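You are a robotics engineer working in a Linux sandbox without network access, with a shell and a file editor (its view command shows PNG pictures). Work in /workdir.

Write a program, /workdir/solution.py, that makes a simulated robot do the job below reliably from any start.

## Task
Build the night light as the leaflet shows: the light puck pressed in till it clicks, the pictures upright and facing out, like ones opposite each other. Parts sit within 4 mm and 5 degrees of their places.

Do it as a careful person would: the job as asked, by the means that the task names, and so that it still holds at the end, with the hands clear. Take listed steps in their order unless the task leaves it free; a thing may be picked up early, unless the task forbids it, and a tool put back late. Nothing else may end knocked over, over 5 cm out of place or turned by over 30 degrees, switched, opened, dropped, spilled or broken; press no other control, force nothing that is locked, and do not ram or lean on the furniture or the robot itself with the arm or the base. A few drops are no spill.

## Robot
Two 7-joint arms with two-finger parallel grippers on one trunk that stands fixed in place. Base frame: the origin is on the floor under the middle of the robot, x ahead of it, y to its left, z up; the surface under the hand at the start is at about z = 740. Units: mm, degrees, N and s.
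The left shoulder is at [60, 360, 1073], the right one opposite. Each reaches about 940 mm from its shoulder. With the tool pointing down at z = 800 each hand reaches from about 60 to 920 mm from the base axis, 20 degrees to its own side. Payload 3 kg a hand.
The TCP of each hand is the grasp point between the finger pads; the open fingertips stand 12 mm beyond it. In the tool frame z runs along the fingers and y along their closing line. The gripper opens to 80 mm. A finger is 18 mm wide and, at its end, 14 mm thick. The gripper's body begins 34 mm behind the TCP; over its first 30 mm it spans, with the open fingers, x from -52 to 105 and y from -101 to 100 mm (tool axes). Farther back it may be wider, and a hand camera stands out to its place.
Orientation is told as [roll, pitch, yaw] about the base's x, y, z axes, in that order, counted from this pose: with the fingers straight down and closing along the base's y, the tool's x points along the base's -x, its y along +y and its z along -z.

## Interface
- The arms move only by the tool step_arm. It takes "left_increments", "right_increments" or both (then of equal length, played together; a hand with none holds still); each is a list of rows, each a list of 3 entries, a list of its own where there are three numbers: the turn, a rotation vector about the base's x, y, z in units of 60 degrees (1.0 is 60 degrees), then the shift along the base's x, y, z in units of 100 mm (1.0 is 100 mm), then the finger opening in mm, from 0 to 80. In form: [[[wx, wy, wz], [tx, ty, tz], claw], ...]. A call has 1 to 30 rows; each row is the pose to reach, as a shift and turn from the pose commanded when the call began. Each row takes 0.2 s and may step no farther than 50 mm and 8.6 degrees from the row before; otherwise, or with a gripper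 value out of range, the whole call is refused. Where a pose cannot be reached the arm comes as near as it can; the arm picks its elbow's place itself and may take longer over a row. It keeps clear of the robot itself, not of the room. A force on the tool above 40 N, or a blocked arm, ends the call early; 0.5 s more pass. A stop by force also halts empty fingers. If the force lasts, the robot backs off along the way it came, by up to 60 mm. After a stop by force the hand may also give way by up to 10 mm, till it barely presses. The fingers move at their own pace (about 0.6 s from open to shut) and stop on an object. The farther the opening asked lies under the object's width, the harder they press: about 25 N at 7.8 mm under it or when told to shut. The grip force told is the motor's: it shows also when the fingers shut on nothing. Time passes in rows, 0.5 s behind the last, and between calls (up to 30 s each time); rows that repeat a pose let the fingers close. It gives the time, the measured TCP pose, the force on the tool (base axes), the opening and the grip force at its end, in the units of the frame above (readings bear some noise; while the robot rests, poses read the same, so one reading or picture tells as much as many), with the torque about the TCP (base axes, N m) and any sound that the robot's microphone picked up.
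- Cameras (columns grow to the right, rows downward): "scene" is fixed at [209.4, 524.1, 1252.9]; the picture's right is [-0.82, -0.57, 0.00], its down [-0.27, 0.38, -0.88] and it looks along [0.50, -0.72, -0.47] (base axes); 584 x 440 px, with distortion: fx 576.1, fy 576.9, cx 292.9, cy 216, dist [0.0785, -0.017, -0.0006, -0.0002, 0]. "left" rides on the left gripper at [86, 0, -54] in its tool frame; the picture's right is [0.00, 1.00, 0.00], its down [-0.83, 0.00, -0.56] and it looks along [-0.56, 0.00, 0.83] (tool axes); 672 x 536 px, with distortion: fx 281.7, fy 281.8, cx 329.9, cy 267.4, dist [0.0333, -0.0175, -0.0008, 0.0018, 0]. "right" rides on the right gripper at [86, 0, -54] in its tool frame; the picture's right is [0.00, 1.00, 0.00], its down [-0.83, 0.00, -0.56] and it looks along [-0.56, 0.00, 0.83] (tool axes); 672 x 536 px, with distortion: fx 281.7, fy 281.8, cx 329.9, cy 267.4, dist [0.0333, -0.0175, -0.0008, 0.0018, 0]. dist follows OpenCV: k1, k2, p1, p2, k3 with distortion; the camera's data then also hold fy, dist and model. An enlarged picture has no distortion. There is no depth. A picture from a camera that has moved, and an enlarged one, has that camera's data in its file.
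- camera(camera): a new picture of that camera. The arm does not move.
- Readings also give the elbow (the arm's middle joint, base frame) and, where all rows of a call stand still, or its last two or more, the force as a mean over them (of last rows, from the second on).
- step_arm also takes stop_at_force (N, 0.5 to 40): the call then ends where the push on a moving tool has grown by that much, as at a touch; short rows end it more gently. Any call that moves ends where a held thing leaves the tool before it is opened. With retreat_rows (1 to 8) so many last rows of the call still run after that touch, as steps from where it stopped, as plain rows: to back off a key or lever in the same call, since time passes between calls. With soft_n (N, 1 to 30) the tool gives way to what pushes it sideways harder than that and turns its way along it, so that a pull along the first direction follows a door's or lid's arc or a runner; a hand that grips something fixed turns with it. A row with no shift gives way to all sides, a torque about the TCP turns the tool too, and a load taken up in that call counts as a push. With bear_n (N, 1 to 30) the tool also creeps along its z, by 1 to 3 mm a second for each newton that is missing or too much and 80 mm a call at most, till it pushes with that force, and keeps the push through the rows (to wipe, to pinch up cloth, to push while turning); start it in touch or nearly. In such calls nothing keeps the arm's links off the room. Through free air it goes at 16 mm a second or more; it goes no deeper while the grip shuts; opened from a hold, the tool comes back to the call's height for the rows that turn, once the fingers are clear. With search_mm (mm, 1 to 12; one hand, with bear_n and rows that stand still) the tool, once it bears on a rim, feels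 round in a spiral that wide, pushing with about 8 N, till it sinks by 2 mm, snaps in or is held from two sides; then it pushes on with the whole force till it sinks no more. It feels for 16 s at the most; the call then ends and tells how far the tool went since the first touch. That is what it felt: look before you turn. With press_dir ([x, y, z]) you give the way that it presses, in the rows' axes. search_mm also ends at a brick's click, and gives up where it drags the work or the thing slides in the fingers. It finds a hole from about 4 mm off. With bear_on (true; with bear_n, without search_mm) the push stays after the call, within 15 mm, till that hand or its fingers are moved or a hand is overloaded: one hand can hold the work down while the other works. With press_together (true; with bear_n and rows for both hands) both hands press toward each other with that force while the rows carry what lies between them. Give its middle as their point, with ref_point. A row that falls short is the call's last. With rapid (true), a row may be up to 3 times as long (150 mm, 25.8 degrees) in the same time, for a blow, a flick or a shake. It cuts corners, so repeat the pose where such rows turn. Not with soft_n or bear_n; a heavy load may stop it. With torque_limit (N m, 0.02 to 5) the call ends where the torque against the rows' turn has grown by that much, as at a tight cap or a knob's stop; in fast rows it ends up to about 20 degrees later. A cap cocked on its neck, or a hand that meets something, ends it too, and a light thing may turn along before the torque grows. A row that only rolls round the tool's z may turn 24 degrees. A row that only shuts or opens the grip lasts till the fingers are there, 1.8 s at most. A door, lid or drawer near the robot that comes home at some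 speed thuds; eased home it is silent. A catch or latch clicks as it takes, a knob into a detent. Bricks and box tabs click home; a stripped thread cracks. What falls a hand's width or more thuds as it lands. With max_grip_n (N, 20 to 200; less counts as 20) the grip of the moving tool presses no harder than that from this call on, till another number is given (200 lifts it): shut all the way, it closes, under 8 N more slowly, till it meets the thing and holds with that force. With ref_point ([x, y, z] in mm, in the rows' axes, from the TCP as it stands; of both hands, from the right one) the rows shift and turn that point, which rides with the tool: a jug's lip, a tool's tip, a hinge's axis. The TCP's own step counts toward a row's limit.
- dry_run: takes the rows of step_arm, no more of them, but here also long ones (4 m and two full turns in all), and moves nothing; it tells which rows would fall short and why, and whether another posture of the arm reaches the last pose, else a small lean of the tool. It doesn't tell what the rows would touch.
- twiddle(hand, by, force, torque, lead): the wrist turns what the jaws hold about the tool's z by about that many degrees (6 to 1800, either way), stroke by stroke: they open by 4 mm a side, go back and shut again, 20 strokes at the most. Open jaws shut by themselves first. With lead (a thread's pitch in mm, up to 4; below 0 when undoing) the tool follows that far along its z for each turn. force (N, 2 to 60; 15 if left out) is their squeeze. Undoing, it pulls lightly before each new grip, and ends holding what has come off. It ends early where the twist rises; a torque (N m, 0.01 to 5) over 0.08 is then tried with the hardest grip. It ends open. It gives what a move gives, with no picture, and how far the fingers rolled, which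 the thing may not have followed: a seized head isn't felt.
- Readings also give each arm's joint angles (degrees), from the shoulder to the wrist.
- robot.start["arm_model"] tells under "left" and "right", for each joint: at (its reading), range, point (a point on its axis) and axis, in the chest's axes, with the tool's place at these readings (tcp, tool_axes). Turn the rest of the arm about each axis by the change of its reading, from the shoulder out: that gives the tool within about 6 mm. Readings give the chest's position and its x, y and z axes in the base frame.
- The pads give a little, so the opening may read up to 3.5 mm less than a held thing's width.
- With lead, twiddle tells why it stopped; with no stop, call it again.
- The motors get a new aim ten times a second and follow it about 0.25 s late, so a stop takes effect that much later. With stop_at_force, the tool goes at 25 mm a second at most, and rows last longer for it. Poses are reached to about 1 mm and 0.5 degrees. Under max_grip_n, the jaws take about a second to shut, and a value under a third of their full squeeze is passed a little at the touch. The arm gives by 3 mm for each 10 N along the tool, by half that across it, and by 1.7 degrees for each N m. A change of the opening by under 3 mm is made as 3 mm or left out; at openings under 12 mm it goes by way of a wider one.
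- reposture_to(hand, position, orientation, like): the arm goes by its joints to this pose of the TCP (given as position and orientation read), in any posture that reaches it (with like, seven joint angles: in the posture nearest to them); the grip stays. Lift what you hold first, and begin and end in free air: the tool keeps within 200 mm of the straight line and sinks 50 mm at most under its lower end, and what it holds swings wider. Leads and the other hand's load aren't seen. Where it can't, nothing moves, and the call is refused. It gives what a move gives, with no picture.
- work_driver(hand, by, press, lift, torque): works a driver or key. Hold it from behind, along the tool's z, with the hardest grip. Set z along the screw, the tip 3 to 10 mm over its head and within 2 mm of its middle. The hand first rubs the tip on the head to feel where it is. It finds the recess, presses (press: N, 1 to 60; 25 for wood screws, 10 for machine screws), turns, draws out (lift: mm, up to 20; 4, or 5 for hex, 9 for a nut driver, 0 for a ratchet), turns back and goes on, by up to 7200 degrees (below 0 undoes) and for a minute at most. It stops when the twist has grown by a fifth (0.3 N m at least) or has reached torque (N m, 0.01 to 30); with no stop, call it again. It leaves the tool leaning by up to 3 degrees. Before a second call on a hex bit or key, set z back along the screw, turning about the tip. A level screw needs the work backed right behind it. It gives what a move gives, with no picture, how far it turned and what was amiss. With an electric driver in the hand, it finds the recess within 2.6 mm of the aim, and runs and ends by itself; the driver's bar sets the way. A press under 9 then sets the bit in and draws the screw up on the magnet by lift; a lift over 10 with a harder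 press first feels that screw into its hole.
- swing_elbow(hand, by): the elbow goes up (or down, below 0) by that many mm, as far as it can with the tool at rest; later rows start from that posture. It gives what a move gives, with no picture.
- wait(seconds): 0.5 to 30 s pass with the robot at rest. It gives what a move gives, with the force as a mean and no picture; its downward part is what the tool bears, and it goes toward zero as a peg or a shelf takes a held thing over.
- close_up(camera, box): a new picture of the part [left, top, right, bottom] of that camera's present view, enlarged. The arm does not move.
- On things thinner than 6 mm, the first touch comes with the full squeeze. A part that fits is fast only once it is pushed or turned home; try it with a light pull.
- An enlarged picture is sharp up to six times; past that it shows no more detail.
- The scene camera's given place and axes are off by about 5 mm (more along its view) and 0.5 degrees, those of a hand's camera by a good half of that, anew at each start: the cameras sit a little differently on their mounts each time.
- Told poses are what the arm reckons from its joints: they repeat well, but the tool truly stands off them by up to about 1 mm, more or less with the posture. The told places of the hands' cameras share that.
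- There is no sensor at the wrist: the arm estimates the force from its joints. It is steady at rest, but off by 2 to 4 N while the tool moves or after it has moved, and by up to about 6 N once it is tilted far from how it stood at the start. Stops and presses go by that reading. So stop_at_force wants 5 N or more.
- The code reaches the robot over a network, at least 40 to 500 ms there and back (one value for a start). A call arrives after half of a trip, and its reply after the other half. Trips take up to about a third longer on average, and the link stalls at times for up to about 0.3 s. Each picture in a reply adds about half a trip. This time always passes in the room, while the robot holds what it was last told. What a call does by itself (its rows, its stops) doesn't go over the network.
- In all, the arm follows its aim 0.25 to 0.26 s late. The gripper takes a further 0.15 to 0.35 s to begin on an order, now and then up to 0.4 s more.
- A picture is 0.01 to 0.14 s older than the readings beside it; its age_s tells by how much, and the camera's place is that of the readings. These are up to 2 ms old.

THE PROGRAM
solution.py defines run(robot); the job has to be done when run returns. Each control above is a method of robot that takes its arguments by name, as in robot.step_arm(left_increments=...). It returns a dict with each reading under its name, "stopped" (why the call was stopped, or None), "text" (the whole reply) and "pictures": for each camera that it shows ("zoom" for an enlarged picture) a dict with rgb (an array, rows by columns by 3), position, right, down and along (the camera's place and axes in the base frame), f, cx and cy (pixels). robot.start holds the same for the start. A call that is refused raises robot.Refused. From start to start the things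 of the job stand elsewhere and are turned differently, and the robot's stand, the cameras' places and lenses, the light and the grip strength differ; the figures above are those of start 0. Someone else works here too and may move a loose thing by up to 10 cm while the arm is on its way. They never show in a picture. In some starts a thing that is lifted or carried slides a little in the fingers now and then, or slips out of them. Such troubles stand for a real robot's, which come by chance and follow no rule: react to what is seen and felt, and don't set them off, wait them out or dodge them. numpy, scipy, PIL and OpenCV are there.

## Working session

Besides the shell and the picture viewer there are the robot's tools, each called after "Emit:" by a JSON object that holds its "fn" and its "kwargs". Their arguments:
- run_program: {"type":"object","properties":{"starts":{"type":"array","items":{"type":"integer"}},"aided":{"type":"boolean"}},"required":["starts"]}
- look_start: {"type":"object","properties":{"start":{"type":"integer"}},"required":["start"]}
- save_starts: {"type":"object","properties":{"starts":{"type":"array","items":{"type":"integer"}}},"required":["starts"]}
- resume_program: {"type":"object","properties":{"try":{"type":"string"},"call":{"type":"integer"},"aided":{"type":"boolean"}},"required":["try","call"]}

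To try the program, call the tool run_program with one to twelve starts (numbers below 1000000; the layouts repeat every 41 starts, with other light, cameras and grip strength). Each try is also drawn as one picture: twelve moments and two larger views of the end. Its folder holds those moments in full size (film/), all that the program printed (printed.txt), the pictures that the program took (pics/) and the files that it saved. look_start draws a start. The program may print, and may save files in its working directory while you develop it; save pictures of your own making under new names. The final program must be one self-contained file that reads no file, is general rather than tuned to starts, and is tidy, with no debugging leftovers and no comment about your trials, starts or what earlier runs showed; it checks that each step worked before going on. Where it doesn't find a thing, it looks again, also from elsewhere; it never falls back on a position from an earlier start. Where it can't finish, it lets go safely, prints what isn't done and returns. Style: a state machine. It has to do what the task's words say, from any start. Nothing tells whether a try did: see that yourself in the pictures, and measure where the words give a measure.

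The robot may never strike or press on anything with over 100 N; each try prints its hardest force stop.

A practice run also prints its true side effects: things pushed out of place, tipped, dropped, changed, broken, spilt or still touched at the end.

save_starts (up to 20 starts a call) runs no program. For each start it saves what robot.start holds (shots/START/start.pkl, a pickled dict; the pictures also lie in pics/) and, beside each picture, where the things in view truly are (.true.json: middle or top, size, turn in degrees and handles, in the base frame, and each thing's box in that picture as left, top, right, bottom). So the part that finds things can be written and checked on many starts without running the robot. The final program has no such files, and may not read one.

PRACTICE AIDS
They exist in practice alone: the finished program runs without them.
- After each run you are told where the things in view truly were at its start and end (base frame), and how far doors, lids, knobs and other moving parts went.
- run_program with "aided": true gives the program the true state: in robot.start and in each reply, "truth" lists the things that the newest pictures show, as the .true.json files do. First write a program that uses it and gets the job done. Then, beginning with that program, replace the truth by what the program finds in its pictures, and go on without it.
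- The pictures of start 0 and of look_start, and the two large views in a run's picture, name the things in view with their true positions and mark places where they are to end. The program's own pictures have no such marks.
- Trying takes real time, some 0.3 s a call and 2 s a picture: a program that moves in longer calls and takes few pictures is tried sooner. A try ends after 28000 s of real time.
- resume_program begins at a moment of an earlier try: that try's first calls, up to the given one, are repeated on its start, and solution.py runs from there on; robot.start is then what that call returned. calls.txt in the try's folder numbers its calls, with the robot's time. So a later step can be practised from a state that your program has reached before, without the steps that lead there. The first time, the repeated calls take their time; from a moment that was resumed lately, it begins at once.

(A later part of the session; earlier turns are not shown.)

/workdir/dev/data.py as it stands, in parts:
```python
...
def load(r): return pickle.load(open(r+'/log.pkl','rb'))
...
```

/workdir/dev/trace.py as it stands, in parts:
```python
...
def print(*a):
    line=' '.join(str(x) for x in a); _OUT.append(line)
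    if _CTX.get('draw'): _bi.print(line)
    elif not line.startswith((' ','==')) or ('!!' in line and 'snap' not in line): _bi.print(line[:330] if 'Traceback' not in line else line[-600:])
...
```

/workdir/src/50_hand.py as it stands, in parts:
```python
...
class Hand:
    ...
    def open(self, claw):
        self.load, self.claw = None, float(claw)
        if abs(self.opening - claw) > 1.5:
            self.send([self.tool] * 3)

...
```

View /workdir/runs/011_start0/film.png

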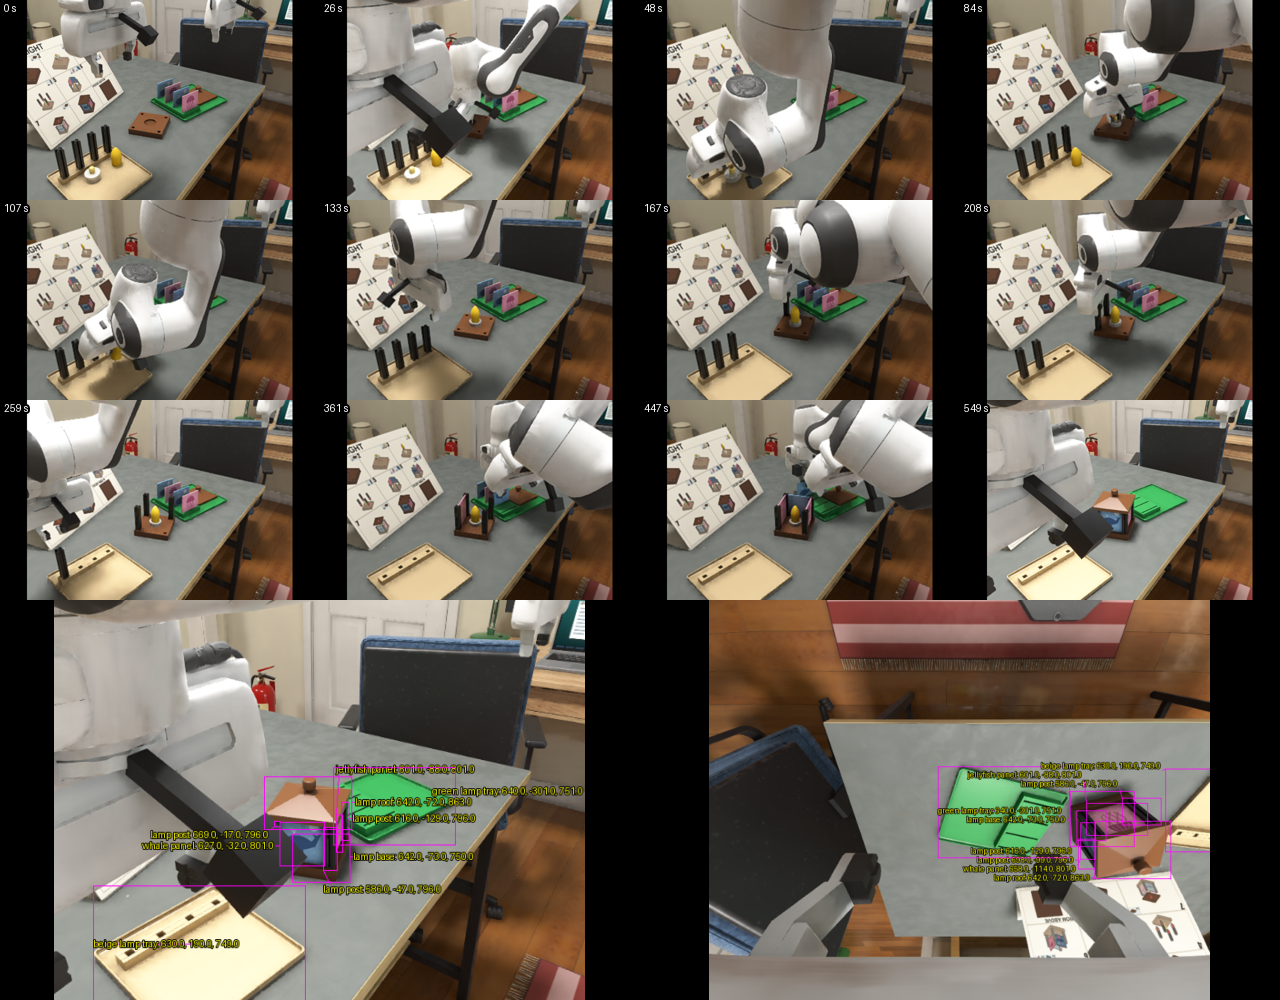

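```bash
cd /workdir && cat > dev/moves.py <<'E'
"""moves.py RUN...: things that moved (truth) while no hand held them."""
import sys,pickle,numpy as np
for d in sys.argv[1:]:
    st,log=pickle.load(open(d+'/log.pkl','rb'))
    print('##',d)
    known=[dict(x) for x in st.get('truth',[])]
    for i,(n,k,r) in enumerate(log):
        tr=r.get('truth') or []
        tcps=[np.array(r[s+'_position']) for s in('left','right') if s+'_position' in r and r.get(s+'_grasp_force',0)>5]
        for x in tr:
            same=[y for y in known if y['name']==x['name']]
            c=np.array(x['centre'])
            if not same or (len(same)<{'lamp post':4,'whale panel':2,'jellyfish panel':2}.get(x['name'],1) and min(np.linalg.norm(c-y['centre']) for y in same)>30 and i<12): known.append(dict(x)); continue
            y=min(same,key=lambda y:np.linalg.norm(c-y['centre']))
            dd=c-y['centre']; held=any(np.linalg.norm(t-c)<60 for t in tcps)
            if (np.linalg.norm(dd)>2.5 or abs(x['tilt']-y['tilt'])>3) and not held: print('  ',i+1,n,x['name'],y['centre'],'->',x['centre'],'yaw',y['yaw'],x['yaw'],'tilt',x['tilt'],r.get('heard') or '')
            y.update(x)
E
python3 dev/moves.py runs/011_start*
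```

```text
## runs/011_start0
   139 step_arm lamp post [668.0, -16.0, 912.0] -> [698.0, -99.0, 796.0] yaw 20.0 19.0 tilt 0 
   140 step_arm lamp post [667.0, -16.0, 831.0] -> [698.0, -99.0, 796.0] yaw 19.0 19.0 tilt 0 
   141 step_arm lamp post [668.0, -15.0, 831.0] -> [698.0, -99.0, 796.0] yaw 20.0 19.0 tilt 0 
   142 step_arm lamp post [669.0, -15.0, 831.0] -> [698.0, -99.0, 796.0] yaw 19.0 19.0 tilt 0 
   143 step_arm lamp post [667.0, -16.0, 831.0] -> [698.0, -99.0, 796.0] yaw 20.0 19.0 tilt 0 
   144 close_up lamp post [698.0, -99.0, 796.0] -> [667.0, -16.0, 831.0] yaw 19.0 20.0 tilt 0 
   144 close_up lamp post [667.0, -16.0, 831.0] -> [698.0, -99.0, 796.0] yaw 20.0 19.0 tilt 0 
   145 close_up lamp post [698.0, -99.0, 796.0] -> [667.0, -16.0, 831.0] yaw 19.0 20.0 tilt 0 
   145 close_up lamp post [667.0, -16.0, 831.0] -> [698.0, -99.0, 796.0] yaw 20.0 19.0 tilt 0 
   146 step_arm lamp post [668.0, -17.0, 814.0] -> [698.0, -99.0, 796.0] yaw 19.0 19.0 tilt 0 
   147 close_up lamp post [698.0, -99.0, 796.0] -> [668.0, -17.0, 814.0] yaw 19.0 19.0 tilt 0 
   147 close_up lamp post [668.0, -17.0, 814.0] -> [698.0, -99.0, 796.0] yaw 19.0 19.0 tilt 0 
   148 close_up lamp post [698.0, -99.0, 796.0] -> [668.0, -16.0, 814.0] yaw 19.0 20.0 tilt 0 
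   148 close_up lamp post [668.0, -16.0, 814.0] -> [698.0, -99.0, 796.0] yaw 20.0 19.0 tilt 0 
   149 step_arm lamp post [669.0, -16.0, 814.0] -> [698.0, -99.0, 796.0] yaw 20.0 19.0 tilt 0 
   150 step_arm lamp post [668.0, -16.0, 804.0] -> [698.0, -99.0, 796.0] yaw 20.0 19.0 tilt 0 
   151 step_arm lamp post [668.0, -16.0, 799.0] -> [698.0, -99.0, 796.0] yaw 20.0 19.0 tilt 0 
   152 step_arm lamp post [668.0, -16.0, 796.0] -> [698.0, -99.0, 796.0] yaw 20.0 19.0 tilt 0 
   153 step_arm lamp post [698.0, -99.0, 796.0] -> [668.0, -16.0, 796.0] yaw 19.0 20.0 tilt 0 
   153 step_arm lamp post [668.0, -16.0, 796.0] -> [698.0, -99.0, 796.0] yaw 20.0 19.0 tilt 0 
   154 step_arm lamp post [698.0, -99.0, 796.0] -> [668.0, -16.0, 796.0] yaw 19.0 20.0 tilt 0 
   154 step_arm lamp post [668.0, -16.0, 796.0] -> [698.0, -99.0, 796.0] yaw 20.0 19.0 tilt 0 
   155 step_arm lamp post [698.0, -99.0, 796.0] -> [668.0, -16.0, 796.0] yaw 19.0 20.0 tilt 0 
   155 step_arm lamp post [668.0, -16.0, 796.0] -> [698.0, -99.0, 796.0] yaw 20.0 19.0 tilt 0 
   156 step_arm lamp post [698.0, -99.0, 796.0] -> [668.0, -16.0, 796.0] yaw 19.0 20.0 tilt 0 
   156 step_arm lamp post [668.0, -16.0, 796.0] -> [698.0, -99.0, 796.0] yaw 20.0 19.0 tilt 0 
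   157 close_up lamp post [698.0, -99.0, 796.0] -> [668.0, -16.0, 796.0] yaw 19.0 20.0 tilt 0 
   157 close_up lamp post [668.0, -16.0, 796.0] -> [698.0, -99.0, 796.0] yaw 20.0 19.0 tilt 0 
   158 close_up lamp post [698.0, -99.0, 796.0] -> [668.0, -16.0, 796.0] yaw 19.0 20.0 tilt 0 
   158 close_up lamp post [668.0, -16.0, 796.0] -> [698.0, -99.0, 796.0] yaw 20.0 19.0 tilt 0 
   159 step_arm lamp post [698.0, -99.0, 796.0] -> [668.0, -16.0, 796.0] yaw 19.0 20.0 tilt 0 
   159 step_arm lamp post [668.0, -16.0, 796.0] -> [698.0, -99.0, 796.0] yaw 20.0 19.0 tilt 0 
   160 close_up lamp post [698.0, -99.0, 796.0] -> [668.0, -16.0, 796.0] yaw 19.0 20.0 tilt 0 
   160 close_up lamp post [668.0, -16.0, 796.0] -> [698.0, -99.0, 796.0] yaw 20.0 19.0 tilt 0 
   161 step_arm lamp post [698.0, -99.0, 796.0] -> [668.0, -16.0, 796.0] yaw 19.0 20.0 tilt 0 
   161 step_arm lamp post [668.0, -16.0, 796.0] -> [698.0, -99.0, 796.0] yaw 20.0 19.0 tilt 0 
   162 step_arm lamp post [698.0, -99.0, 796.0] -> [668.0, -16.0, 796.0] yaw 19.0 20.0 tilt 0 
   162 step_arm lamp post [668.0, -16.0, 796.0] -> [698.0, -99.0, 796.0] yaw 20.0 19.0 tilt 0 
   163 close_up lamp post [698.0, -99.0, 796.0] -> [668.0, -16.0, 796.0] yaw 19.0 20.0 tilt 0 
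   163 close_up lamp post [668.0, -16.0, 796.0] -> [698.0, -99.0, 796.0] yaw 20.0 19.0 tilt 0 
   164 step_arm lamp post [698.0, -99.0, 796.0] -> [668.0, -16.0, 796.0] yaw 19.0 20.0 tilt 0 
   164 step_arm lamp post [668.0, -16.0, 796.0] -> [698.0, -99.0, 796.0] yaw 20.0 19.0 tilt 0 
   165 step_arm lamp post [698.0, -99.0, 796.0] -> [668.0, -16.0, 796.0] yaw 19.0 20.0 tilt 0 
   165 step_arm lamp post [668.0, -16.0, 796.0] -> [698.0, -99.0, 796.0] yaw 20.0 19.0 tilt 0 
   166 step_arm lamp post [698.0, -99.0, 796.0] -> [668.0, -16.0, 796.0] yaw 19.0 20.0 tilt 0 
   166 step_arm lamp post [668.0, -16.0, 796.0] -> [698.0, -99.0, 796.0] yaw 20.0 19.0 tilt 0 
   167 step_arm lamp post [698.0, -99.0, 796.0] -> [668.0, -16.0, 796.0] yaw 19.0 20.0 tilt 0 
   167 step_arm lamp post [668.0, -16.0, 796.0] -> [698.0, -99.0, 796.0] yaw 20.0 19.0 tilt 0 
   168 step_arm lamp post [698.0, -99.0, 796.0] -> [668.0, -16.0, 796.0] yaw 19.0 20.0 tilt 0 
   168 step_arm lamp post [668.0, -16.0, 796.0] -> [698.0, -99.0, 796.0] yaw 20.0 19.0 tilt 0 
   169 step_arm lamp post [615.0, -129.0, 912.0] -> [668.0, -16.0, 796.0] yaw 19.0 20.0 tilt 0 
   169 step_arm lamp post [668.0, -16.0, 796.0] -> [698.0, -99.0, 796.0] yaw 20.0 19.0 tilt 0 
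   170 step_arm lamp post [613.0, -128.0, 831.0] -> [668.0, -16.0, 796.0] yaw 20.0 20.0 tilt 0 
   170 step_arm lamp post [668.0, -16.0, 796.0] -> [698.0, -99.0, 796.0] yaw 20.0 19.0 tilt 0 
   171 close_up lamp post [698.0, -99.0, 796.0] -> [613.0, -128.0, 830.0] yaw 19.0 20.0 tilt 0 
   171 close_up lamp post [613.0, -128.0, 830.0] -> [668.0, -16.0, 796.0] yaw 20.0 20.0 tilt 0 
   171 close_up lamp post [668.0, -16.0, 796.0] -> [698.0, -99.0, 796.0] yaw 20.0 19.0 tilt 0 
   172 close_up lamp post [698.0, -99.0, 796.0] -> [613.0, -128.0, 830.0] yaw 19.0 20.0 tilt 0 
   172 close_up lamp post [613.0, -128.0, 830.0] -> [668.0, -16.0, 796.0] yaw 20.0 20.0 tilt 0 
   172 close_up lamp post [668.0, -16.0, 796.0] -> [698.0, -99.0, 796.0] yaw 20.0 19.0 tilt 0 
   173 step_arm lamp post [615.0, -128.0, 814.0] -> [668.0, -16.0, 796.0] yaw 20.0 20.0 tilt 0 
   173 step_arm lamp post [668.0, -16.0, 796.0] -> [698.0, -99.0, 796.0] yaw 20.0 19.0 tilt 0 
   174 step_arm lamp post [614.0, -129.0, 815.0] -> [668.0, -16.0, 796.0] yaw 20.0 20.0 tilt 0 
   174 step_arm lamp post [668.0, -16.0, 796.0] -> [698.0, -99.0, 796.0] yaw 20.0 19.0 tilt 0 
   175 close_up lamp post [698.0, -99.0, 796.0] -> [615.0, -129.0, 815.0] yaw 19.0 20.0 tilt 0 
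   175 close_up lamp post [615.0, -129.0, 815.0] -> [668.0, -16.0, 796.0] yaw 20.0 20.0 tilt 0 
   175 close_up lamp post [668.0, -16.0, 796.0] -> [698.0, -99.0, 796.0] yaw 20.0 19.0 tilt 0 
   176 close_up lamp post [698.0, -99.0, 796.0] -> [615.0, -129.0, 815.0] yaw 19.0 20.0 tilt 0 
   176 close_up lamp post [615.0, -129.0, 815.0] -> [668.0, -16.0, 796.0] yaw 20.0 20.0 tilt 0 
   176 close_up lamp post [668.0, -16.0, 796.0] -> [698.0, -99.0, 796.0] yaw 20.0 19.0 tilt 0 
   177 step_arm lamp post [615.0, -129.0, 814.0] -> [668.0, -16.0, 796.0] yaw 20.0 20.0 tilt 0 
   177 step_arm lamp post [668.0, -16.0, 796.0] -> [698.0, -99.0, 796.0] yaw 20.0 19.0 tilt 0 
   178 step_arm lamp post [615.0, -128.0, 804.0] -> [668.0, -16.0, 796.0] yaw 19.0 19.0 tilt 0 
   178 step_arm lamp post [668.0, -16.0, 796.0] -> [698.0, -99.0, 796.0] yaw 19.0 19.0 tilt 0 
   179 step_arm lamp post [615.0, -129.0, 799.0] -> [668.0, -16.0, 796.0] yaw 19.0 20.0 tilt 0 
   179 step_arm lamp post [668.0, -16.0, 796.0] -> [698.0, -99.0, 796.0] yaw 20.0 19.0 tilt 0 
   180 step_arm lamp post [615.0, -129.0, 796.0] -> [668.0, -17.0, 796.0] yaw 20.0 20.0 tilt 0 
   180 step_arm lamp post [668.0, -17.0, 796.0] -> [698.0, -100.0, 796.0] yaw 20.0 19.0 tilt 0 
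   181 step_arm lamp post [698.0, -100.0, 796.0] -> [615.0, -129.0, 796.0] yaw 19.0 20.0 tilt 0 
   181 step_arm lamp post [615.0, -129.0, 796.0] -> [668.0, -17.0, 796.0] yaw 20.0 20.0 tilt 0 
   181 step_arm lamp post [668.0, -17.0, 796.0] -> [698.0, -100.0, 796.0] yaw 20.0 19.0 tilt 0 
   182 step_arm lamp post [698.0, -100.0, 796.0] -> [615.0, -129.0, 796.0] yaw 19.0 20.0 tilt 0 
   182 step_arm lamp post [615.0, -129.0, 796.0] -> [668.0, -17.0, 796.0] yaw 20.0 20.0 tilt 0 
   182 step_arm lamp post [668.0, -17.0, 796.0] -> [698.0, -100.0, 796.0] yaw 20.0 19.0 tilt 0 
   183 step_arm lamp post [698.0, -100.0, 796.0] -> [615.0, -129.0, 796.0] yaw 19.0 20.0 tilt 0 
   183 step_arm lamp post [615.0, -129.0, 796.0] -> [668.0, -17.0, 796.0] yaw 20.0 20.0 tilt 0 
   183 step_arm lamp post [668.0, -17.0, 796.0] -> [698.0, -100.0, 796.0] yaw 20.0 19.0 tilt 0 
   184 step_arm lamp post [698.0, -100.0, 796.0] -> [615.0, -129.0, 796.0] yaw 19.0 20.0 tilt 0 
   184 step_arm lamp post [615.0, -129.0, 796.0] -> [668.0, -17.0, 796.0] yaw 20.0 20.0 tilt 0 
   184 step_arm lamp post [668.0, -17.0, 796.0] -> [698.0, -100.0, 796.0] yaw 20.0 19.0 tilt 0 
   185 close_up lamp post [698.0, -100.0, 796.0] -> [615.0, -129.0, 796.0] yaw 19.0 20.0 tilt 0 
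   185 close_up lamp post [615.0, -129.0, 796.0] -> [668.0, -17.0, 796.0] yaw 20.0 20.0 tilt 0 
   185 close_up lamp post [668.0, -17.0, 796.0] -> [698.0, -100.0, 796.0] yaw 20.0 19.0 tilt 0 
   186 close_up lamp post [698.0, -100.0, 796.0] -> [615.0, -129.0, 796.0] yaw 19.0 20.0 tilt 0 
   186 close_up lamp post [615.0, -129.0, 796.0] -> [668.0, -17.0, 796.0] yaw 20.0 20.0 tilt 0 
   186 close_up lamp post [668.0, -17.0, 796.0] -> [698.0, -100.0, 796.0] yaw 20.0 19.0 tilt 0 
   187 step_arm lamp post [698.0, -100.0, 796.0] -> [615.0, -129.0, 796.0] yaw 19.0 20.0 tilt 0 
   187 step_arm lamp post [615.0, -129.0, 796.0] -> [668.0, -17.0, 796.0] yaw 20.0 20.0 tilt 0 
   187 step_arm lamp post [668.0, -17.0, 796.0] -> [698.0, -100.0, 796.0] yaw 20.0 19.0 tilt 0 
   188 step_arm lamp post [698.0, -100.0, 796.0] -> [615.0, -129.0, 796.0] yaw 19.0 20.0 tilt 0 
   188 step_arm lamp post [615.0, -129.0, 796.0] -> [668.0, -17.0, 796.0] yaw 20.0 20.0 tilt 0 
   188 step_arm lamp post [668.0, -17.0, 796.0] -> [698.0, -100.0, 796.0] yaw 20.0 19.0 tilt 0 
   189 step_arm lamp post [698.0, -100.0, 796.0] -> [615.0, -129.0, 796.0] yaw 19.0 20.0 tilt 0 
   189 step_arm lamp post [615.0, -129.0, 796.0] -> [668.0, -17.0, 796.0] yaw 20.0 20.0 tilt 0 
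   189 step_arm lamp post [668.0, -17.0, 796.0] -> [698.0, -100.0, 796.0] yaw 20.0 19.0 tilt 0 
   190 close_up lamp post [698.0, -100.0, 796.0] -> [615.0, -129.0, 796.0] yaw 19.0 20.0 tilt 0 
   190 close_up lamp post [615.0, -129.0, 796.0] -> [668.0, -17.0, 796.0] yaw 20.0 20.0 tilt 0 
   190 close_up lamp post [668.0, -17.0, 796.0] -> [698.0, -100.0, 796.0] yaw 20.0 19.0 tilt 0 
   191 step_arm lamp post [698.0, -100.0, 796.0] -> [615.0, -129.0, 796.0] yaw 19.0 20.0 tilt 0 
   191 step_arm lamp post [615.0, -129.0, 796.0] -> [668.0, -17.0, 796.0] yaw 20.0 20.0 tilt 0 
   191 step_arm lamp post [668.0, -17.0, 796.0] -> [698.0, -100.0, 796.0] yaw 20.0 19.0 tilt 0 
   192 step_arm lamp post [698.0, -100.0, 796.0] -> [615.0, -129.0, 796.0] yaw 19.0 20.0 tilt 0 
   192 step_arm lamp post [615.0, -129.0, 796.0] -> [668.0, -17.0, 796.0] yaw 20.0 20.0 tilt 0 
   192 step_arm lamp post [668.0, -17.0, 796.0] -> [698.0, -100.0, 796.0] yaw 20.0 19.0 tilt 0 
   193 step_arm lamp post [698.0, -100.0, 796.0] -> [615.0, -129.0, 796.0] yaw 19.0 20.0 tilt 0 
   193 step_arm lamp post [615.0, -129.0, 796.0] -> [668.0, -17.0, 796.0] yaw 20.0 20.0 tilt 0 
   193 step_arm lamp post [668.0, -17.0, 796.0] -> [698.0, -100.0, 796.0] yaw 20.0 19.0 tilt 0 
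   194 step_arm lamp post [698.0, -100.0, 796.0] -> [615.0, -129.0, 796.0] yaw 19.0 20.0 tilt 0 
   194 step_arm lamp post [615.0, -129.0, 796.0] -> [668.0, -17.0, 796.0] yaw 20.0 20.0 tilt 0 
   194 step_arm lamp post [668.0, -17.0, 796.0] -> [698.0, -100.0, 796.0] yaw 20.0 19.0 tilt 0 
   195 close_up lamp post [698.0, -100.0, 796.0] -> [615.0, -129.0, 796.0] yaw 19.0 20.0 tilt 0 
   195 close_up lamp post [615.0, -129.0, 796.0] -> [668.0, -17.0, 796.0] yaw 20.0 20.0 tilt 0 
   195 close_up lamp post [668.0, -17.0, 796.0] -> [698.0, -100.0, 796.0] yaw 20.0 19.0 tilt 0 
   196 step_arm lamp post [698.0, -100.0, 796.0] -> [615.0, -129.0, 796.0] yaw 19.0 20.0 tilt 0 
   196 step_arm lamp post [615.0, -129.0, 796.0] -> [668.0, -17.0, 796.0] yaw 20.0 20.0 tilt 0 
   196 step_arm lamp post [668.0, -17.0, 796.0] -> [698.0, -100.0, 796.0] yaw 20.0 19.0 tilt 0 
   197 step_arm lamp post [698.0, -100.0, 796.0] -> [615.0, -129.0, 796.0] yaw 19.0 20.0 tilt 0 
   197 step_arm lamp post [615.0, -129.0, 796.0] -> [668.0, -17.0, 796.0] yaw 20.0 20.0 tilt 0 
   197 step_arm lamp post [668.0, -17.0, 796.0] -> [698.0, -100.0, 796.0] yaw 20.0 19.0 tilt 0 
   198 step_arm lamp post [698.0, -100.0, 796.0] -> [615.0, -129.0, 796.0] yaw 19.0 20.0 tilt 0 
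   198 step_arm lamp post [615.0, -129.0, 796.0] -> [668.0, -17.0, 796.0] yaw 20.0 20.0 tilt 0 
   198 step_arm lamp post [668.0, -17.0, 796.0] -> [698.0, -100.0, 796.0] yaw 20.0 19.0 tilt 0 
   199 step_arm lamp post [698.0, -100.0, 796.0] -> [615.0, -129.0, 796.0] yaw 19.0 20.0 tilt 0 
   199 step_arm lamp post [615.0, -129.0, 796.0] -> [668.0, -17.0, 796.0] yaw 20.0 20.0 tilt 0 
   199 step_arm lamp post [668.0, -17.0, 796.0] -> [698.0, -100.0, 796.0] yaw 20.0 19.0 tilt 0 
   200 step_arm lamp post [698.0, -100.0, 796.0] -> [615.0, -129.0, 796.0] yaw 19.0 20.0 tilt 0 
   200 step_arm lamp post [615.0, -129.0, 796.0] -> [668.0, -17.0, 796.0] yaw 20.0 20.0 tilt 0 
   200 step_arm lamp post [668.0, -17.0, 796.0] -> [698.0, -100.0, 796.0] yaw 20.0 19.0 tilt 0 
   201 step_arm lamp post [587.0, -45.0, 912.0] -> [615.0, -129.0, 796.0] yaw -71.0 20.0 tilt 0 
   201 step_arm lamp post [615.0, -129.0, 796.0] -> [668.0, -17.0, 796.0] yaw 20.0 20.0 tilt 0 
   201 step_arm lamp post [668.0, -17.0, 796.0] -> [698.0, -100.0, 796.0] yaw 20.0 19.0 tilt 0 
   202 step_arm lamp post [585.0, -45.0, 830.0] -> [615.0, -129.0, 796.0] yaw -70.0 20.0 tilt 0 
   202 step_arm lamp post [615.0, -129.0, 796.0] -> [668.0, -17.0, 796.0] yaw 20.0 20.0 tilt 0 
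   202 step_arm lamp post [668.0, -17.0, 796.0] -> [698.0, -100.0, 796.0] yaw 20.0 19.0 tilt 0 
   203 close_up lamp post [698.0, -100.0, 796.0] -> [585.0, -45.0, 830.0] yaw 19.0 -70.0 tilt 0 
   203 close_up lamp post [585.0, -45.0, 830.0] -> [615.0, -129.0, 796.0] yaw -70.0 20.0 tilt 0 
   203 close_up lamp post [615.0, -129.0, 796.0] -> [668.0, -17.0, 796.0] yaw 20.0 20.0 tilt 0 
   203 close_up lamp post [668.0, -17.0, 796.0] -> [698.0, -100.0, 796.0] yaw 20.0 19.0 tilt 0 
   204 close_up lamp post [698.0, -100.0, 796.0] -> [585.0, -45.0, 830.0] yaw 19.0 -70.0 tilt 0 
   204 close_up lamp post [585.0, -45.0, 830.0] -> [615.0, -129.0, 796.0] yaw -70.0 20.0 tilt 0 
   204 close_up lamp post [615.0, -129.0, 796.0] -> [668.0, -17.0, 796.0] yaw 20.0 20.0 tilt 0 
   204 close_up lamp post [668.0, -17.0, 796.0] -> [698.0, -100.0, 796.0] yaw 20.0 19.0 tilt 0 
   205 step_arm lamp post [585.0, -47.0, 813.0] -> [615.0, -129.0, 796.0] yaw -71.0 20.0 tilt 0 
   205 step_arm lamp post [615.0, -129.0, 796.0] -> [668.0, -17.0, 796.0] yaw 20.0 20.0 tilt 0 
   205 step_arm lamp post [668.0, -17.0, 796.0] -> [698.0, -100.0, 796.0] yaw 20.0 19.0 tilt 0 
   206 step_arm lamp post [584.0, -46.0, 812.0] -> [615.0, -129.0, 796.0] yaw -71.0 20.0 tilt 0 
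   206 step_arm lamp post [615.0, -129.0, 796.0] -> [668.0, -17.0, 796.0] yaw 20.0 20.0 tilt 0 
< truncated lines 159-8681 >
...tilt 0 
   363 step_arm lamp post [709.0, -88.0, 796.0] -> [650.0, 21.0, 796.0] yaw -17.0 -105.0 tilt 0 
   363 step_arm lamp post [650.0, 21.0, 796.0] -> [625.0, -63.0, 796.0] yaw -105.0 -17.0 tilt 0 
   363 step_arm lamp post [625.0, -63.0, 796.0] -> [734.0, -4.0, 796.0] yaw -17.0 -16.0 tilt 0 
   363 step_arm lamp post [734.0, -4.0, 796.0] -> [709.0, -88.0, 796.0] yaw -16.0 -17.0 tilt 0 
   363 step_arm whale panel [667.0, -76.0, 801.0] -> [693.0, 9.0, 801.0] yaw -16.0 163.0 tilt 0 
   363 step_arm jellyfish panel [722.0, -46.0, 801.0] -> [637.0, -21.0, 801.0] yaw 74.0 -106.0 tilt 0 
   363 step_arm jellyfish panel [637.0, -21.0, 801.0] -> [722.0, -46.0, 801.0] yaw -106.0 74.0 tilt 0 
   363 step_arm whale panel [693.0, 9.0, 801.0] -> [667.0, -76.0, 801.0] yaw 163.0 -16.0 tilt 0 
   364 close_up lamp post [709.0, -88.0, 796.0] -> [650.0, 21.0, 796.0] yaw -17.0 -105.0 tilt 0 
   364 close_up lamp post [650.0, 21.0, 796.0] -> [625.0, -63.0, 796.0] yaw -105.0 -17.0 tilt 0 
   364 close_up lamp post [625.0, -63.0, 796.0] -> [734.0, -4.0, 796.0] yaw -17.0 -16.0 tilt 0 
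   364 close_up lamp post [734.0, -4.0, 796.0] -> [709.0, -88.0, 796.0] yaw -16.0 -17.0 tilt 0 
   364 close_up whale panel [667.0, -76.0, 801.0] -> [693.0, 9.0, 801.0] yaw -16.0 163.0 tilt 0 
   364 close_up jellyfish panel [722.0, -46.0, 801.0] -> [637.0, -21.0, 801.0] yaw 74.0 -106.0 tilt 0 
   364 close_up jellyfish panel [637.0, -21.0, 801.0] -> [722.0, -46.0, 801.0] yaw -106.0 74.0 tilt 0 
   364 close_up whale panel [693.0, 9.0, 801.0] -> [667.0, -76.0, 801.0] yaw 163.0 -16.0 tilt 0 
   365 close_up lamp post [709.0, -88.0, 796.0] -> [650.0, 21.0, 796.0] yaw -17.0 -105.0 tilt 0 
   365 close_up lamp post [650.0, 21.0, 796.0] -> [625.0, -63.0, 796.0] yaw -105.0 -17.0 tilt 0 
   365 close_up lamp post [625.0, -63.0, 796.0] -> [734.0, -4.0, 796.0] yaw -17.0 -16.0 tilt 0 
   365 close_up lamp post [734.0, -4.0, 796.0] -> [709.0, -88.0, 796.0] yaw -16.0 -17.0 tilt 0 
   365 close_up whale panel [667.0, -76.0, 801.0] -> [693.0, 9.0, 801.0] yaw -16.0 163.0 tilt 0 
   365 close_up jellyfish panel [722.0, -46.0, 801.0] -> [637.0, -21.0, 801.0] yaw 74.0 -106.0 tilt 0 
   365 close_up jellyfish panel [637.0, -21.0, 801.0] -> [722.0, -46.0, 801.0] yaw -106.0 74.0 tilt 0 
   365 close_up whale panel [693.0, 9.0, 801.0] -> [667.0, -76.0, 801.0] yaw 163.0 -16.0 tilt 0 
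   366 step_arm lamp post [709.0, -88.0, 796.0] -> [650.0, 21.0, 796.0] yaw -17.0 -105.0 tilt 0 
   366 step_arm lamp post [650.0, 21.0, 796.0] -> [625.0, -63.0, 796.0] yaw -105.0 -17.0 tilt 0 
   366 step_arm lamp post [625.0, -63.0, 796.0] -> [734.0, -4.0, 796.0] yaw -17.0 -16.0 tilt 0 
   366 step_arm lamp post [734.0, -4.0, 796.0] -> [709.0, -88.0, 796.0] yaw -16.0 -17.0 tilt 0 
   366 step_arm whale panel [667.0, -76.0, 801.0] -> [693.0, 9.0, 801.0] yaw -16.0 163.0 tilt 0 
   366 step_arm jellyfish panel [722.0, -46.0, 801.0] -> [637.0, -21.0, 801.0] yaw 74.0 -106.0 tilt 0 
   366 step_arm jellyfish panel [637.0, -21.0, 801.0] -> [722.0, -46.0, 801.0] yaw -106.0 74.0 tilt 0 
   366 step_arm whale panel [693.0, 9.0, 801.0] -> [667.0, -76.0, 801.0] yaw 163.0 -16.0 tilt 0 
   367 close_up lamp post [709.0, -88.0, 796.0] -> [650.0, 21.0, 796.0] yaw -17.0 -105.0 tilt 0 
   367 close_up lamp post [650.0, 21.0, 796.0] -> [625.0, -63.0, 796.0] yaw -105.0 -17.0 tilt 0 
   367 close_up lamp post [625.0, -63.0, 796.0] -> [734.0, -4.0, 796.0] yaw -17.0 -16.0 tilt 0 
   367 close_up lamp post [734.0, -4.0, 796.0] -> [709.0, -88.0, 796.0] yaw -16.0 -17.0 tilt 0 
   367 close_up whale panel [667.0, -76.0, 801.0] -> [693.0, 9.0, 801.0] yaw -16.0 163.0 tilt 0 
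   367 close_up jellyfish panel [722.0, -46.0, 801.0] -> [637.0, -21.0, 801.0] yaw 74.0 -106.0 tilt 0 
   367 close_up jellyfish panel [637.0, -21.0, 801.0] -> [722.0, -46.0, 801.0] yaw -106.0 74.0 tilt 0 
   367 close_up whale panel [693.0, 9.0, 801.0] -> [667.0, -76.0, 801.0] yaw 163.0 -16.0 tilt 0 
   368 close_up lamp post [709.0, -88.0, 796.0] -> [650.0, 21.0, 796.0] yaw -17.0 -105.0 tilt 0 
   368 close_up lamp post [650.0, 21.0, 796.0] -> [625.0, -63.0, 796.0] yaw -105.0 -17.0 tilt 0 
   368 close_up lamp post [625.0, -63.0, 796.0] -> [734.0, -4.0, 796.0] yaw -17.0 -16.0 tilt 0 
   368 close_up lamp post [734.0, -4.0, 796.0] -> [709.0, -88.0, 796.0] yaw -16.0 -17.0 tilt 0 
   368 close_up whale panel [667.0, -76.0, 801.0] -> [693.0, 9.0, 801.0] yaw -16.0 163.0 tilt 0 
   368 close_up jellyfish panel [722.0, -46.0, 801.0] -> [637.0, -21.0, 801.0] yaw 74.0 -106.0 tilt 0 
   368 close_up jellyfish panel [637.0, -21.0, 801.0] -> [722.0, -46.0, 801.0] yaw -106.0 74.0 tilt 0 
   368 close_up whale panel [693.0, 9.0, 801.0] -> [667.0, -76.0, 801.0] yaw 163.0 -16.0 tilt 0 
   369 step_arm lamp post [709.0, -88.0, 796.0] -> [650.0, 21.0, 796.0] yaw -17.0 -105.0 tilt 0 
   369 step_arm lamp post [650.0, 21.0, 796.0] -> [625.0, -63.0, 796.0] yaw -105.0 -17.0 tilt 0 
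   369 step_arm lamp post [625.0, -63.0, 796.0] -> [734.0, -4.0, 796.0] yaw -17.0 -16.0 tilt 0 
   369 step_arm lamp post [734.0, -4.0, 796.0] -> [709.0, -88.0, 796.0] yaw -16.0 -17.0 tilt 0 
   369 step_arm whale panel [667.0, -76.0, 801.0] -> [693.0, 9.0, 801.0] yaw -16.0 163.0 tilt 0 
   369 step_arm jellyfish panel [722.0, -46.0, 801.0] -> [637.0, -21.0, 801.0] yaw 74.0 -106.0 tilt 0 
   369 step_arm jellyfish panel [637.0, -21.0, 801.0] -> [722.0, -46.0, 801.0] yaw -106.0 74.0 tilt 0 
   369 step_arm whale panel [693.0, 9.0, 801.0] -> [667.0, -76.0, 801.0] yaw 163.0 -16.0 tilt 0 
   370 step_arm lamp post [709.0, -88.0, 796.0] -> [650.0, 21.0, 796.0] yaw -17.0 -105.0 tilt 0 
   370 step_arm lamp post [650.0, 21.0, 796.0] -> [625.0, -63.0, 796.0] yaw -105.0 -17.0 tilt 0 
   370 step_arm lamp post [625.0, -63.0, 796.0] -> [734.0, -4.0, 796.0] yaw -17.0 -16.0 tilt 0 
   370 step_arm lamp post [734.0, -4.0, 796.0] -> [709.0, -88.0, 796.0] yaw -16.0 -17.0 tilt 0 
   370 step_arm whale panel [667.0, -76.0, 801.0] -> [693.0, 9.0, 801.0] yaw -16.0 163.0 tilt 0 
   370 step_arm jellyfish panel [722.0, -46.0, 801.0] -> [637.0, -21.0, 801.0] yaw 74.0 -106.0 tilt 0 
   370 step_arm jellyfish panel [637.0, -21.0, 801.0] -> [722.0, -46.0, 801.0] yaw -106.0 74.0 tilt 0 
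   370 step_arm whale panel [693.0, 9.0, 801.0] -> [667.0, -76.0, 801.0] yaw 163.0 -16.0 tilt 0 
   371 step_arm lamp post [709.0, -88.0, 796.0] -> [650.0, 21.0, 796.0] yaw -17.0 -105.0 tilt 0 
   371 step_arm lamp post [650.0, 21.0, 796.0] -> [625.0, -63.0, 796.0] yaw -105.0 -17.0 tilt 0 
   371 step_arm lamp post [625.0, -63.0, 796.0] -> [734.0, -4.0, 796.0] yaw -17.0 -16.0 tilt 0 
   371 step_arm lamp post [734.0, -4.0, 796.0] -> [709.0, -88.0, 796.0] yaw -16.0 -17.0 tilt 0 
   371 step_arm whale panel [667.0, -76.0, 801.0] -> [693.0, 9.0, 801.0] yaw -16.0 163.0 tilt 0 
   371 step_arm jellyfish panel [722.0, -46.0, 801.0] -> [637.0, -21.0, 801.0] yaw 74.0 -106.0 tilt 0 
   371 step_arm jellyfish panel [637.0, -21.0, 801.0] -> [722.0, -46.0, 801.0] yaw -106.0 74.0 tilt 0 
   371 step_arm whale panel [693.0, 9.0, 801.0] -> [667.0, -76.0, 801.0] yaw 163.0 -16.0 tilt 0 
   372 step_arm lamp post [709.0, -88.0, 796.0] -> [650.0, 21.0, 796.0] yaw -17.0 -105.0 tilt 0 
   372 step_arm lamp post [650.0, 21.0, 796.0] -> [625.0, -63.0, 796.0] yaw -105.0 -17.0 tilt 0 
   372 step_arm lamp post [625.0, -63.0, 796.0] -> [734.0, -4.0, 796.0] yaw -17.0 -16.0 tilt 0 
   372 step_arm lamp post [734.0, -4.0, 796.0] -> [709.0, -88.0, 796.0] yaw -16.0 -17.0 tilt 0 
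   372 step_arm whale panel [667.0, -76.0, 801.0] -> [693.0, 9.0, 801.0] yaw -16.0 163.0 tilt 0 
   372 step_arm jellyfish panel [722.0, -46.0, 801.0] -> [637.0, -21.0, 801.0] yaw 74.0 -106.0 tilt 0 
   372 step_arm jellyfish panel [637.0, -21.0, 801.0] -> [722.0, -46.0, 801.0] yaw -106.0 74.0 tilt 0 
   372 step_arm whale panel [693.0, 9.0, 801.0] -> [667.0, -76.0, 801.0] yaw 163.0 -16.0 tilt 0 
   373 step_arm lamp post [709.0, -88.0, 796.0] -> [650.0, 21.0, 796.0] yaw -17.0 -105.0 tilt 0 
   373 step_arm lamp post [650.0, 21.0, 796.0] -> [625.0, -63.0, 796.0] yaw -105.0 -17.0 tilt 0 
   373 step_arm lamp post [625.0, -63.0, 796.0] -> [734.0, -4.0, 796.0] yaw -17.0 -16.0 tilt 0 
   373 step_arm lamp post [734.0, -4.0, 796.0] -> [709.0, -88.0, 796.0] yaw -16.0 -17.0 tilt 0 
   373 step_arm whale panel [667.0, -76.0, 801.0] -> [693.0, 9.0, 801.0] yaw -16.0 163.0 tilt 0 
   373 step_arm jellyfish panel [722.0, -46.0, 801.0] -> [637.0, -21.0, 801.0] yaw 74.0 -106.0 tilt 0 
   373 step_arm jellyfish panel [637.0, -21.0, 801.0] -> [722.0, -46.0, 801.0] yaw -106.0 74.0 tilt 0 
   373 step_arm whale panel [693.0, 9.0, 801.0] -> [667.0, -76.0, 801.0] yaw 163.0 -16.0 tilt 0 
   374 step_arm lamp post [709.0, -88.0, 796.0] -> [650.0, 21.0, 796.0] yaw -17.0 -105.0 tilt 0 
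   374 step_arm lamp post [650.0, 21.0, 796.0] -> [625.0, -63.0, 796.0] yaw -105.0 -17.0 tilt 0 
   374 step_arm lamp post [625.0, -63.0, 796.0] -> [734.0, -4.0, 796.0] yaw -17.0 -16.0 tilt 0 
   374 step_arm lamp post [734.0, -4.0, 796.0] -> [709.0, -88.0, 796.0] yaw -16.0 -17.0 tilt 0 
   374 step_arm whale panel [667.0, -76.0, 801.0] -> [693.0, 9.0, 801.0] yaw -16.0 163.0 tilt 0 
   374 step_arm jellyfish panel [722.0, -46.0, 801.0] -> [637.0, -21.0, 801.0] yaw 74.0 -106.0 tilt 0 
   374 step_arm jellyfish panel [637.0, -21.0, 801.0] -> [722.0, -46.0, 801.0] yaw -106.0 74.0 tilt 0 
   374 step_arm whale panel [693.0, 9.0, 801.0] -> [667.0, -76.0, 801.0] yaw 163.0 -16.0 tilt 0 
   375 step_arm lamp post [709.0, -88.0, 796.0] -> [650.0, 21.0, 796.0] yaw -17.0 -105.0 tilt 0 
   375 step_arm lamp post [650.0, 21.0, 796.0] -> [625.0, -63.0, 796.0] yaw -105.0 -17.0 tilt 0 
   375 step_arm lamp post [625.0, -63.0, 796.0] -> [734.0, -4.0, 796.0] yaw -17.0 -16.0 tilt 0 
   375 step_arm lamp post [734.0, -4.0, 796.0] -> [709.0, -88.0, 796.0] yaw -16.0 -17.0 tilt 0 
   375 step_arm whale panel [667.0, -76.0, 801.0] -> [693.0, 9.0, 801.0] yaw -16.0 163.0 tilt 0 
   375 step_arm jellyfish panel [722.0, -46.0, 801.0] -> [637.0, -21.0, 801.0] yaw 74.0 -106.0 tilt 0 
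   375 step_arm jellyfish panel [637.0, -21.0, 801.0] -> [722.0, -46.0, 801.0] yaw -106.0 74.0 tilt 0 
   375 step_arm whale panel [693.0, 9.0, 801.0] -> [667.0, -76.0, 801.0] yaw 163.0 -16.0 tilt 0 
   376 close_up lamp post [709.0, -88.0, 796.0] -> [650.0, 21.0, 796.0] yaw -17.0 -105.0 tilt 0 
   376 close_up lamp post [650.0, 21.0, 796.0] -> [625.0, -63.0, 796.0] yaw -105.0 -17.0 tilt 0 
   376 close_up lamp post [625.0, -63.0, 796.0] -> [734.0, -4.0, 796.0] yaw -17.0 -16.0 tilt 0 
   376 close_up lamp post [734.0, -4.0, 796.0] -> [709.0, -88.0, 796.0] yaw -16.0 -17.0 tilt 0 
   376 close_up whale panel [667.0, -76.0, 801.0] -> [693.0, 9.0, 801.0] yaw -16.0 163.0 tilt 0 
   376 close_up jellyfish panel [722.0, -46.0, 801.0] -> [637.0, -21.0, 801.0] yaw 74.0 -106.0 tilt 0 
   376 close_up jellyfish panel [637.0, -21.0, 801.0] -> [722.0, -46.0, 801.0] yaw -106.0 74.0 tilt 0 
   376 close_up whale panel [693.0, 9.0, 801.0] -> [667.0, -76.0, 801.0] yaw 163.0 -16.0 tilt 0 
   377 close_up lamp post [709.0, -88.0, 796.0] -> [650.0, 21.0, 796.0] yaw -17.0 -105.0 tilt 0 
   377 close_up lamp post [650.0, 21.0, 796.0] -> [625.0, -63.0, 796.0] yaw -105.0 -17.0 tilt 0 
   377 close_up lamp post [625.0, -63.0, 796.0] -> [734.0, -4.0, 796.0] yaw -17.0 -16.0 tilt 0 
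   377 close_up lamp post [734.0, -4.0, 796.0] -> [709.0, -88.0, 796.0] yaw -16.0 -17.0 tilt 0 
   377 close_up whale panel [667.0, -76.0, 801.0] -> [693.0, 9.0, 801.0] yaw -16.0 163.0 tilt 0 
   377 close_up jellyfish panel [722.0, -46.0, 801.0] -> [637.0, -21.0, 801.0] yaw 74.0 -106.0 tilt 0 
   377 close_up jellyfish panel [637.0, -21.0, 801.0] -> [722.0, -46.0, 801.0] yaw -106.0 74.0 tilt 0 
   377 close_up whale panel [693.0, 9.0, 801.0] -> [667.0, -76.0, 801.0] yaw 163.0 -16.0 tilt 0 
   378 step_arm lamp post [709.0, -88.0, 796.0] -> [650.0, 21.0, 796.0] yaw -17.0 -105.0 tilt 0 
   378 step_arm lamp post [650.0, 21.0, 796.0] -> [625.0, -63.0, 796.0] yaw -105.0 -17.0 tilt 0 
   378 step_arm lamp post [625.0, -63.0, 796.0] -> [734.0, -4.0, 796.0] yaw -17.0 -16.0 tilt 0 
   378 step_arm lamp post [734.0, -4.0, 796.0] -> [709.0, -88.0, 796.0] yaw -16.0 -17.0 tilt 0 
   378 step_arm whale panel [667.0, -76.0, 801.0] -> [693.0, 9.0, 801.0] yaw -16.0 163.0 tilt 0 
   378 step_arm jellyfish panel [722.0, -46.0, 801.0] -> [637.0, -21.0, 801.0] yaw 74.0 -106.0 tilt 0 
   378 step_arm jellyfish panel [637.0, -21.0, 801.0] -> [722.0, -46.0, 801.0] yaw -106.0 74.0 tilt 0 
   378 step_arm whale panel [693.0, 9.0, 801.0] -> [667.0, -76.0, 801.0] yaw 163.0 -16.0 tilt 0 
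   379 step_arm lamp post [709.0, -88.0, 796.0] -> [650.0, 21.0, 796.0] yaw -17.0 -105.0 tilt 0 
   379 step_arm lamp post [650.0, 21.0, 796.0] -> [625.0, -63.0, 796.0] yaw -105.0 -17.0 tilt 0 
   379 step_arm lamp post [625.0, -63.0, 796.0] -> [734.0, -4.0, 796.0] yaw -17.0 -16.0 tilt 0 
   379 step_arm lamp post [734.0, -4.0, 796.0] -> [709.0, -88.0, 796.0] yaw -16.0 -17.0 tilt 0 
   379 step_arm whale panel [667.0, -76.0, 801.0] -> [693.0, 9.0, 801.0] yaw -16.0 163.0 tilt 0 
   379 step_arm jellyfish panel [722.0, -46.0, 801.0] -> [637.0, -21.0, 801.0] yaw 74.0 -106.0 tilt 0 
   379 step_arm jellyfish panel [637.0, -21.0, 801.0] -> [722.0, -46.0, 801.0] yaw -106.0 74.0 tilt 0 
   379 step_arm whale panel [693.0, 9.0, 801.0] -> [667.0, -76.0, 801.0] yaw 163.0 -16.0 tilt 0 
   380 step_arm lamp post [709.0, -88.0, 796.0] -> [650.0, 21.0, 796.0] yaw -17.0 -105.0 tilt 0 
   380 step_arm lamp post [650.0, 21.0, 796.0] -> [625.0, -63.0, 796.0] yaw -105.0 -17.0 tilt 0 
   380 step_arm lamp post [625.0, -63.0, 796.0] -> [734.0, -4.0, 796.0] yaw -17.0 -16.0 tilt 0 
   380 step_arm lamp post [734.0, -4.0, 796.0] -> [709.0, -88.0, 796.0] yaw -16.0 -17.0 tilt 0 
   380 step_arm whale panel [667.0, -76.0, 801.0] -> [693.0, 9.0, 801.0] yaw -16.0 163.0 tilt 0 
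   380 step_arm jellyfish panel [722.0, -46.0, 801.0] -> [637.0, -21.0, 801.0] yaw 74.0 -106.0 tilt 0 
   380 step_arm jellyfish panel [637.0, -21.0, 801.0] -> [722.0, -46.0, 801.0] yaw -106.0 74.0 tilt 0 
   380 step_arm whale panel [693.0, 9.0, 801.0] -> [667.0, -76.0, 801.0] yaw 163.0 -16.0 tilt 0 
   381 step_arm lamp post [709.0, -88.0, 796.0] -> [650.0, 21.0, 796.0] yaw -17.0 -105.0 tilt 0 
   381 step_arm lamp post [650.0, 21.0, 796.0] -> [625.0, -63.0, 796.0] yaw -105.0 -17.0 tilt 0 
   381 step_arm lamp post [625.0, -63.0, 796.0] -> [734.0, -4.0, 796.0] yaw -17.0 -16.0 tilt 0 
   381 step_arm lamp post [734.0, -4.0, 796.0] -> [709.0, -88.0, 796.0] yaw -16.0 -17.0 tilt 0 
   381 step_arm whale panel [667.0, -76.0, 801.0] -> [693.0, 9.0, 801.0] yaw -16.0 163.0 tilt 0 
   381 step_arm jellyfish panel [722.0, -46.0, 801.0] -> [637.0, -21.0, 801.0] yaw 74.0 -106.0 tilt 0 
   381 step_arm jellyfish panel [637.0, -21.0, 801.0] -> [722.0, -46.0, 801.0] yaw -106.0 74.0 tilt 0 
   381 step_arm whale panel [693.0, 9.0, 801.0] -> [667.0, -76.0, 801.0] yaw 163.0 -16.0 tilt 0 
```

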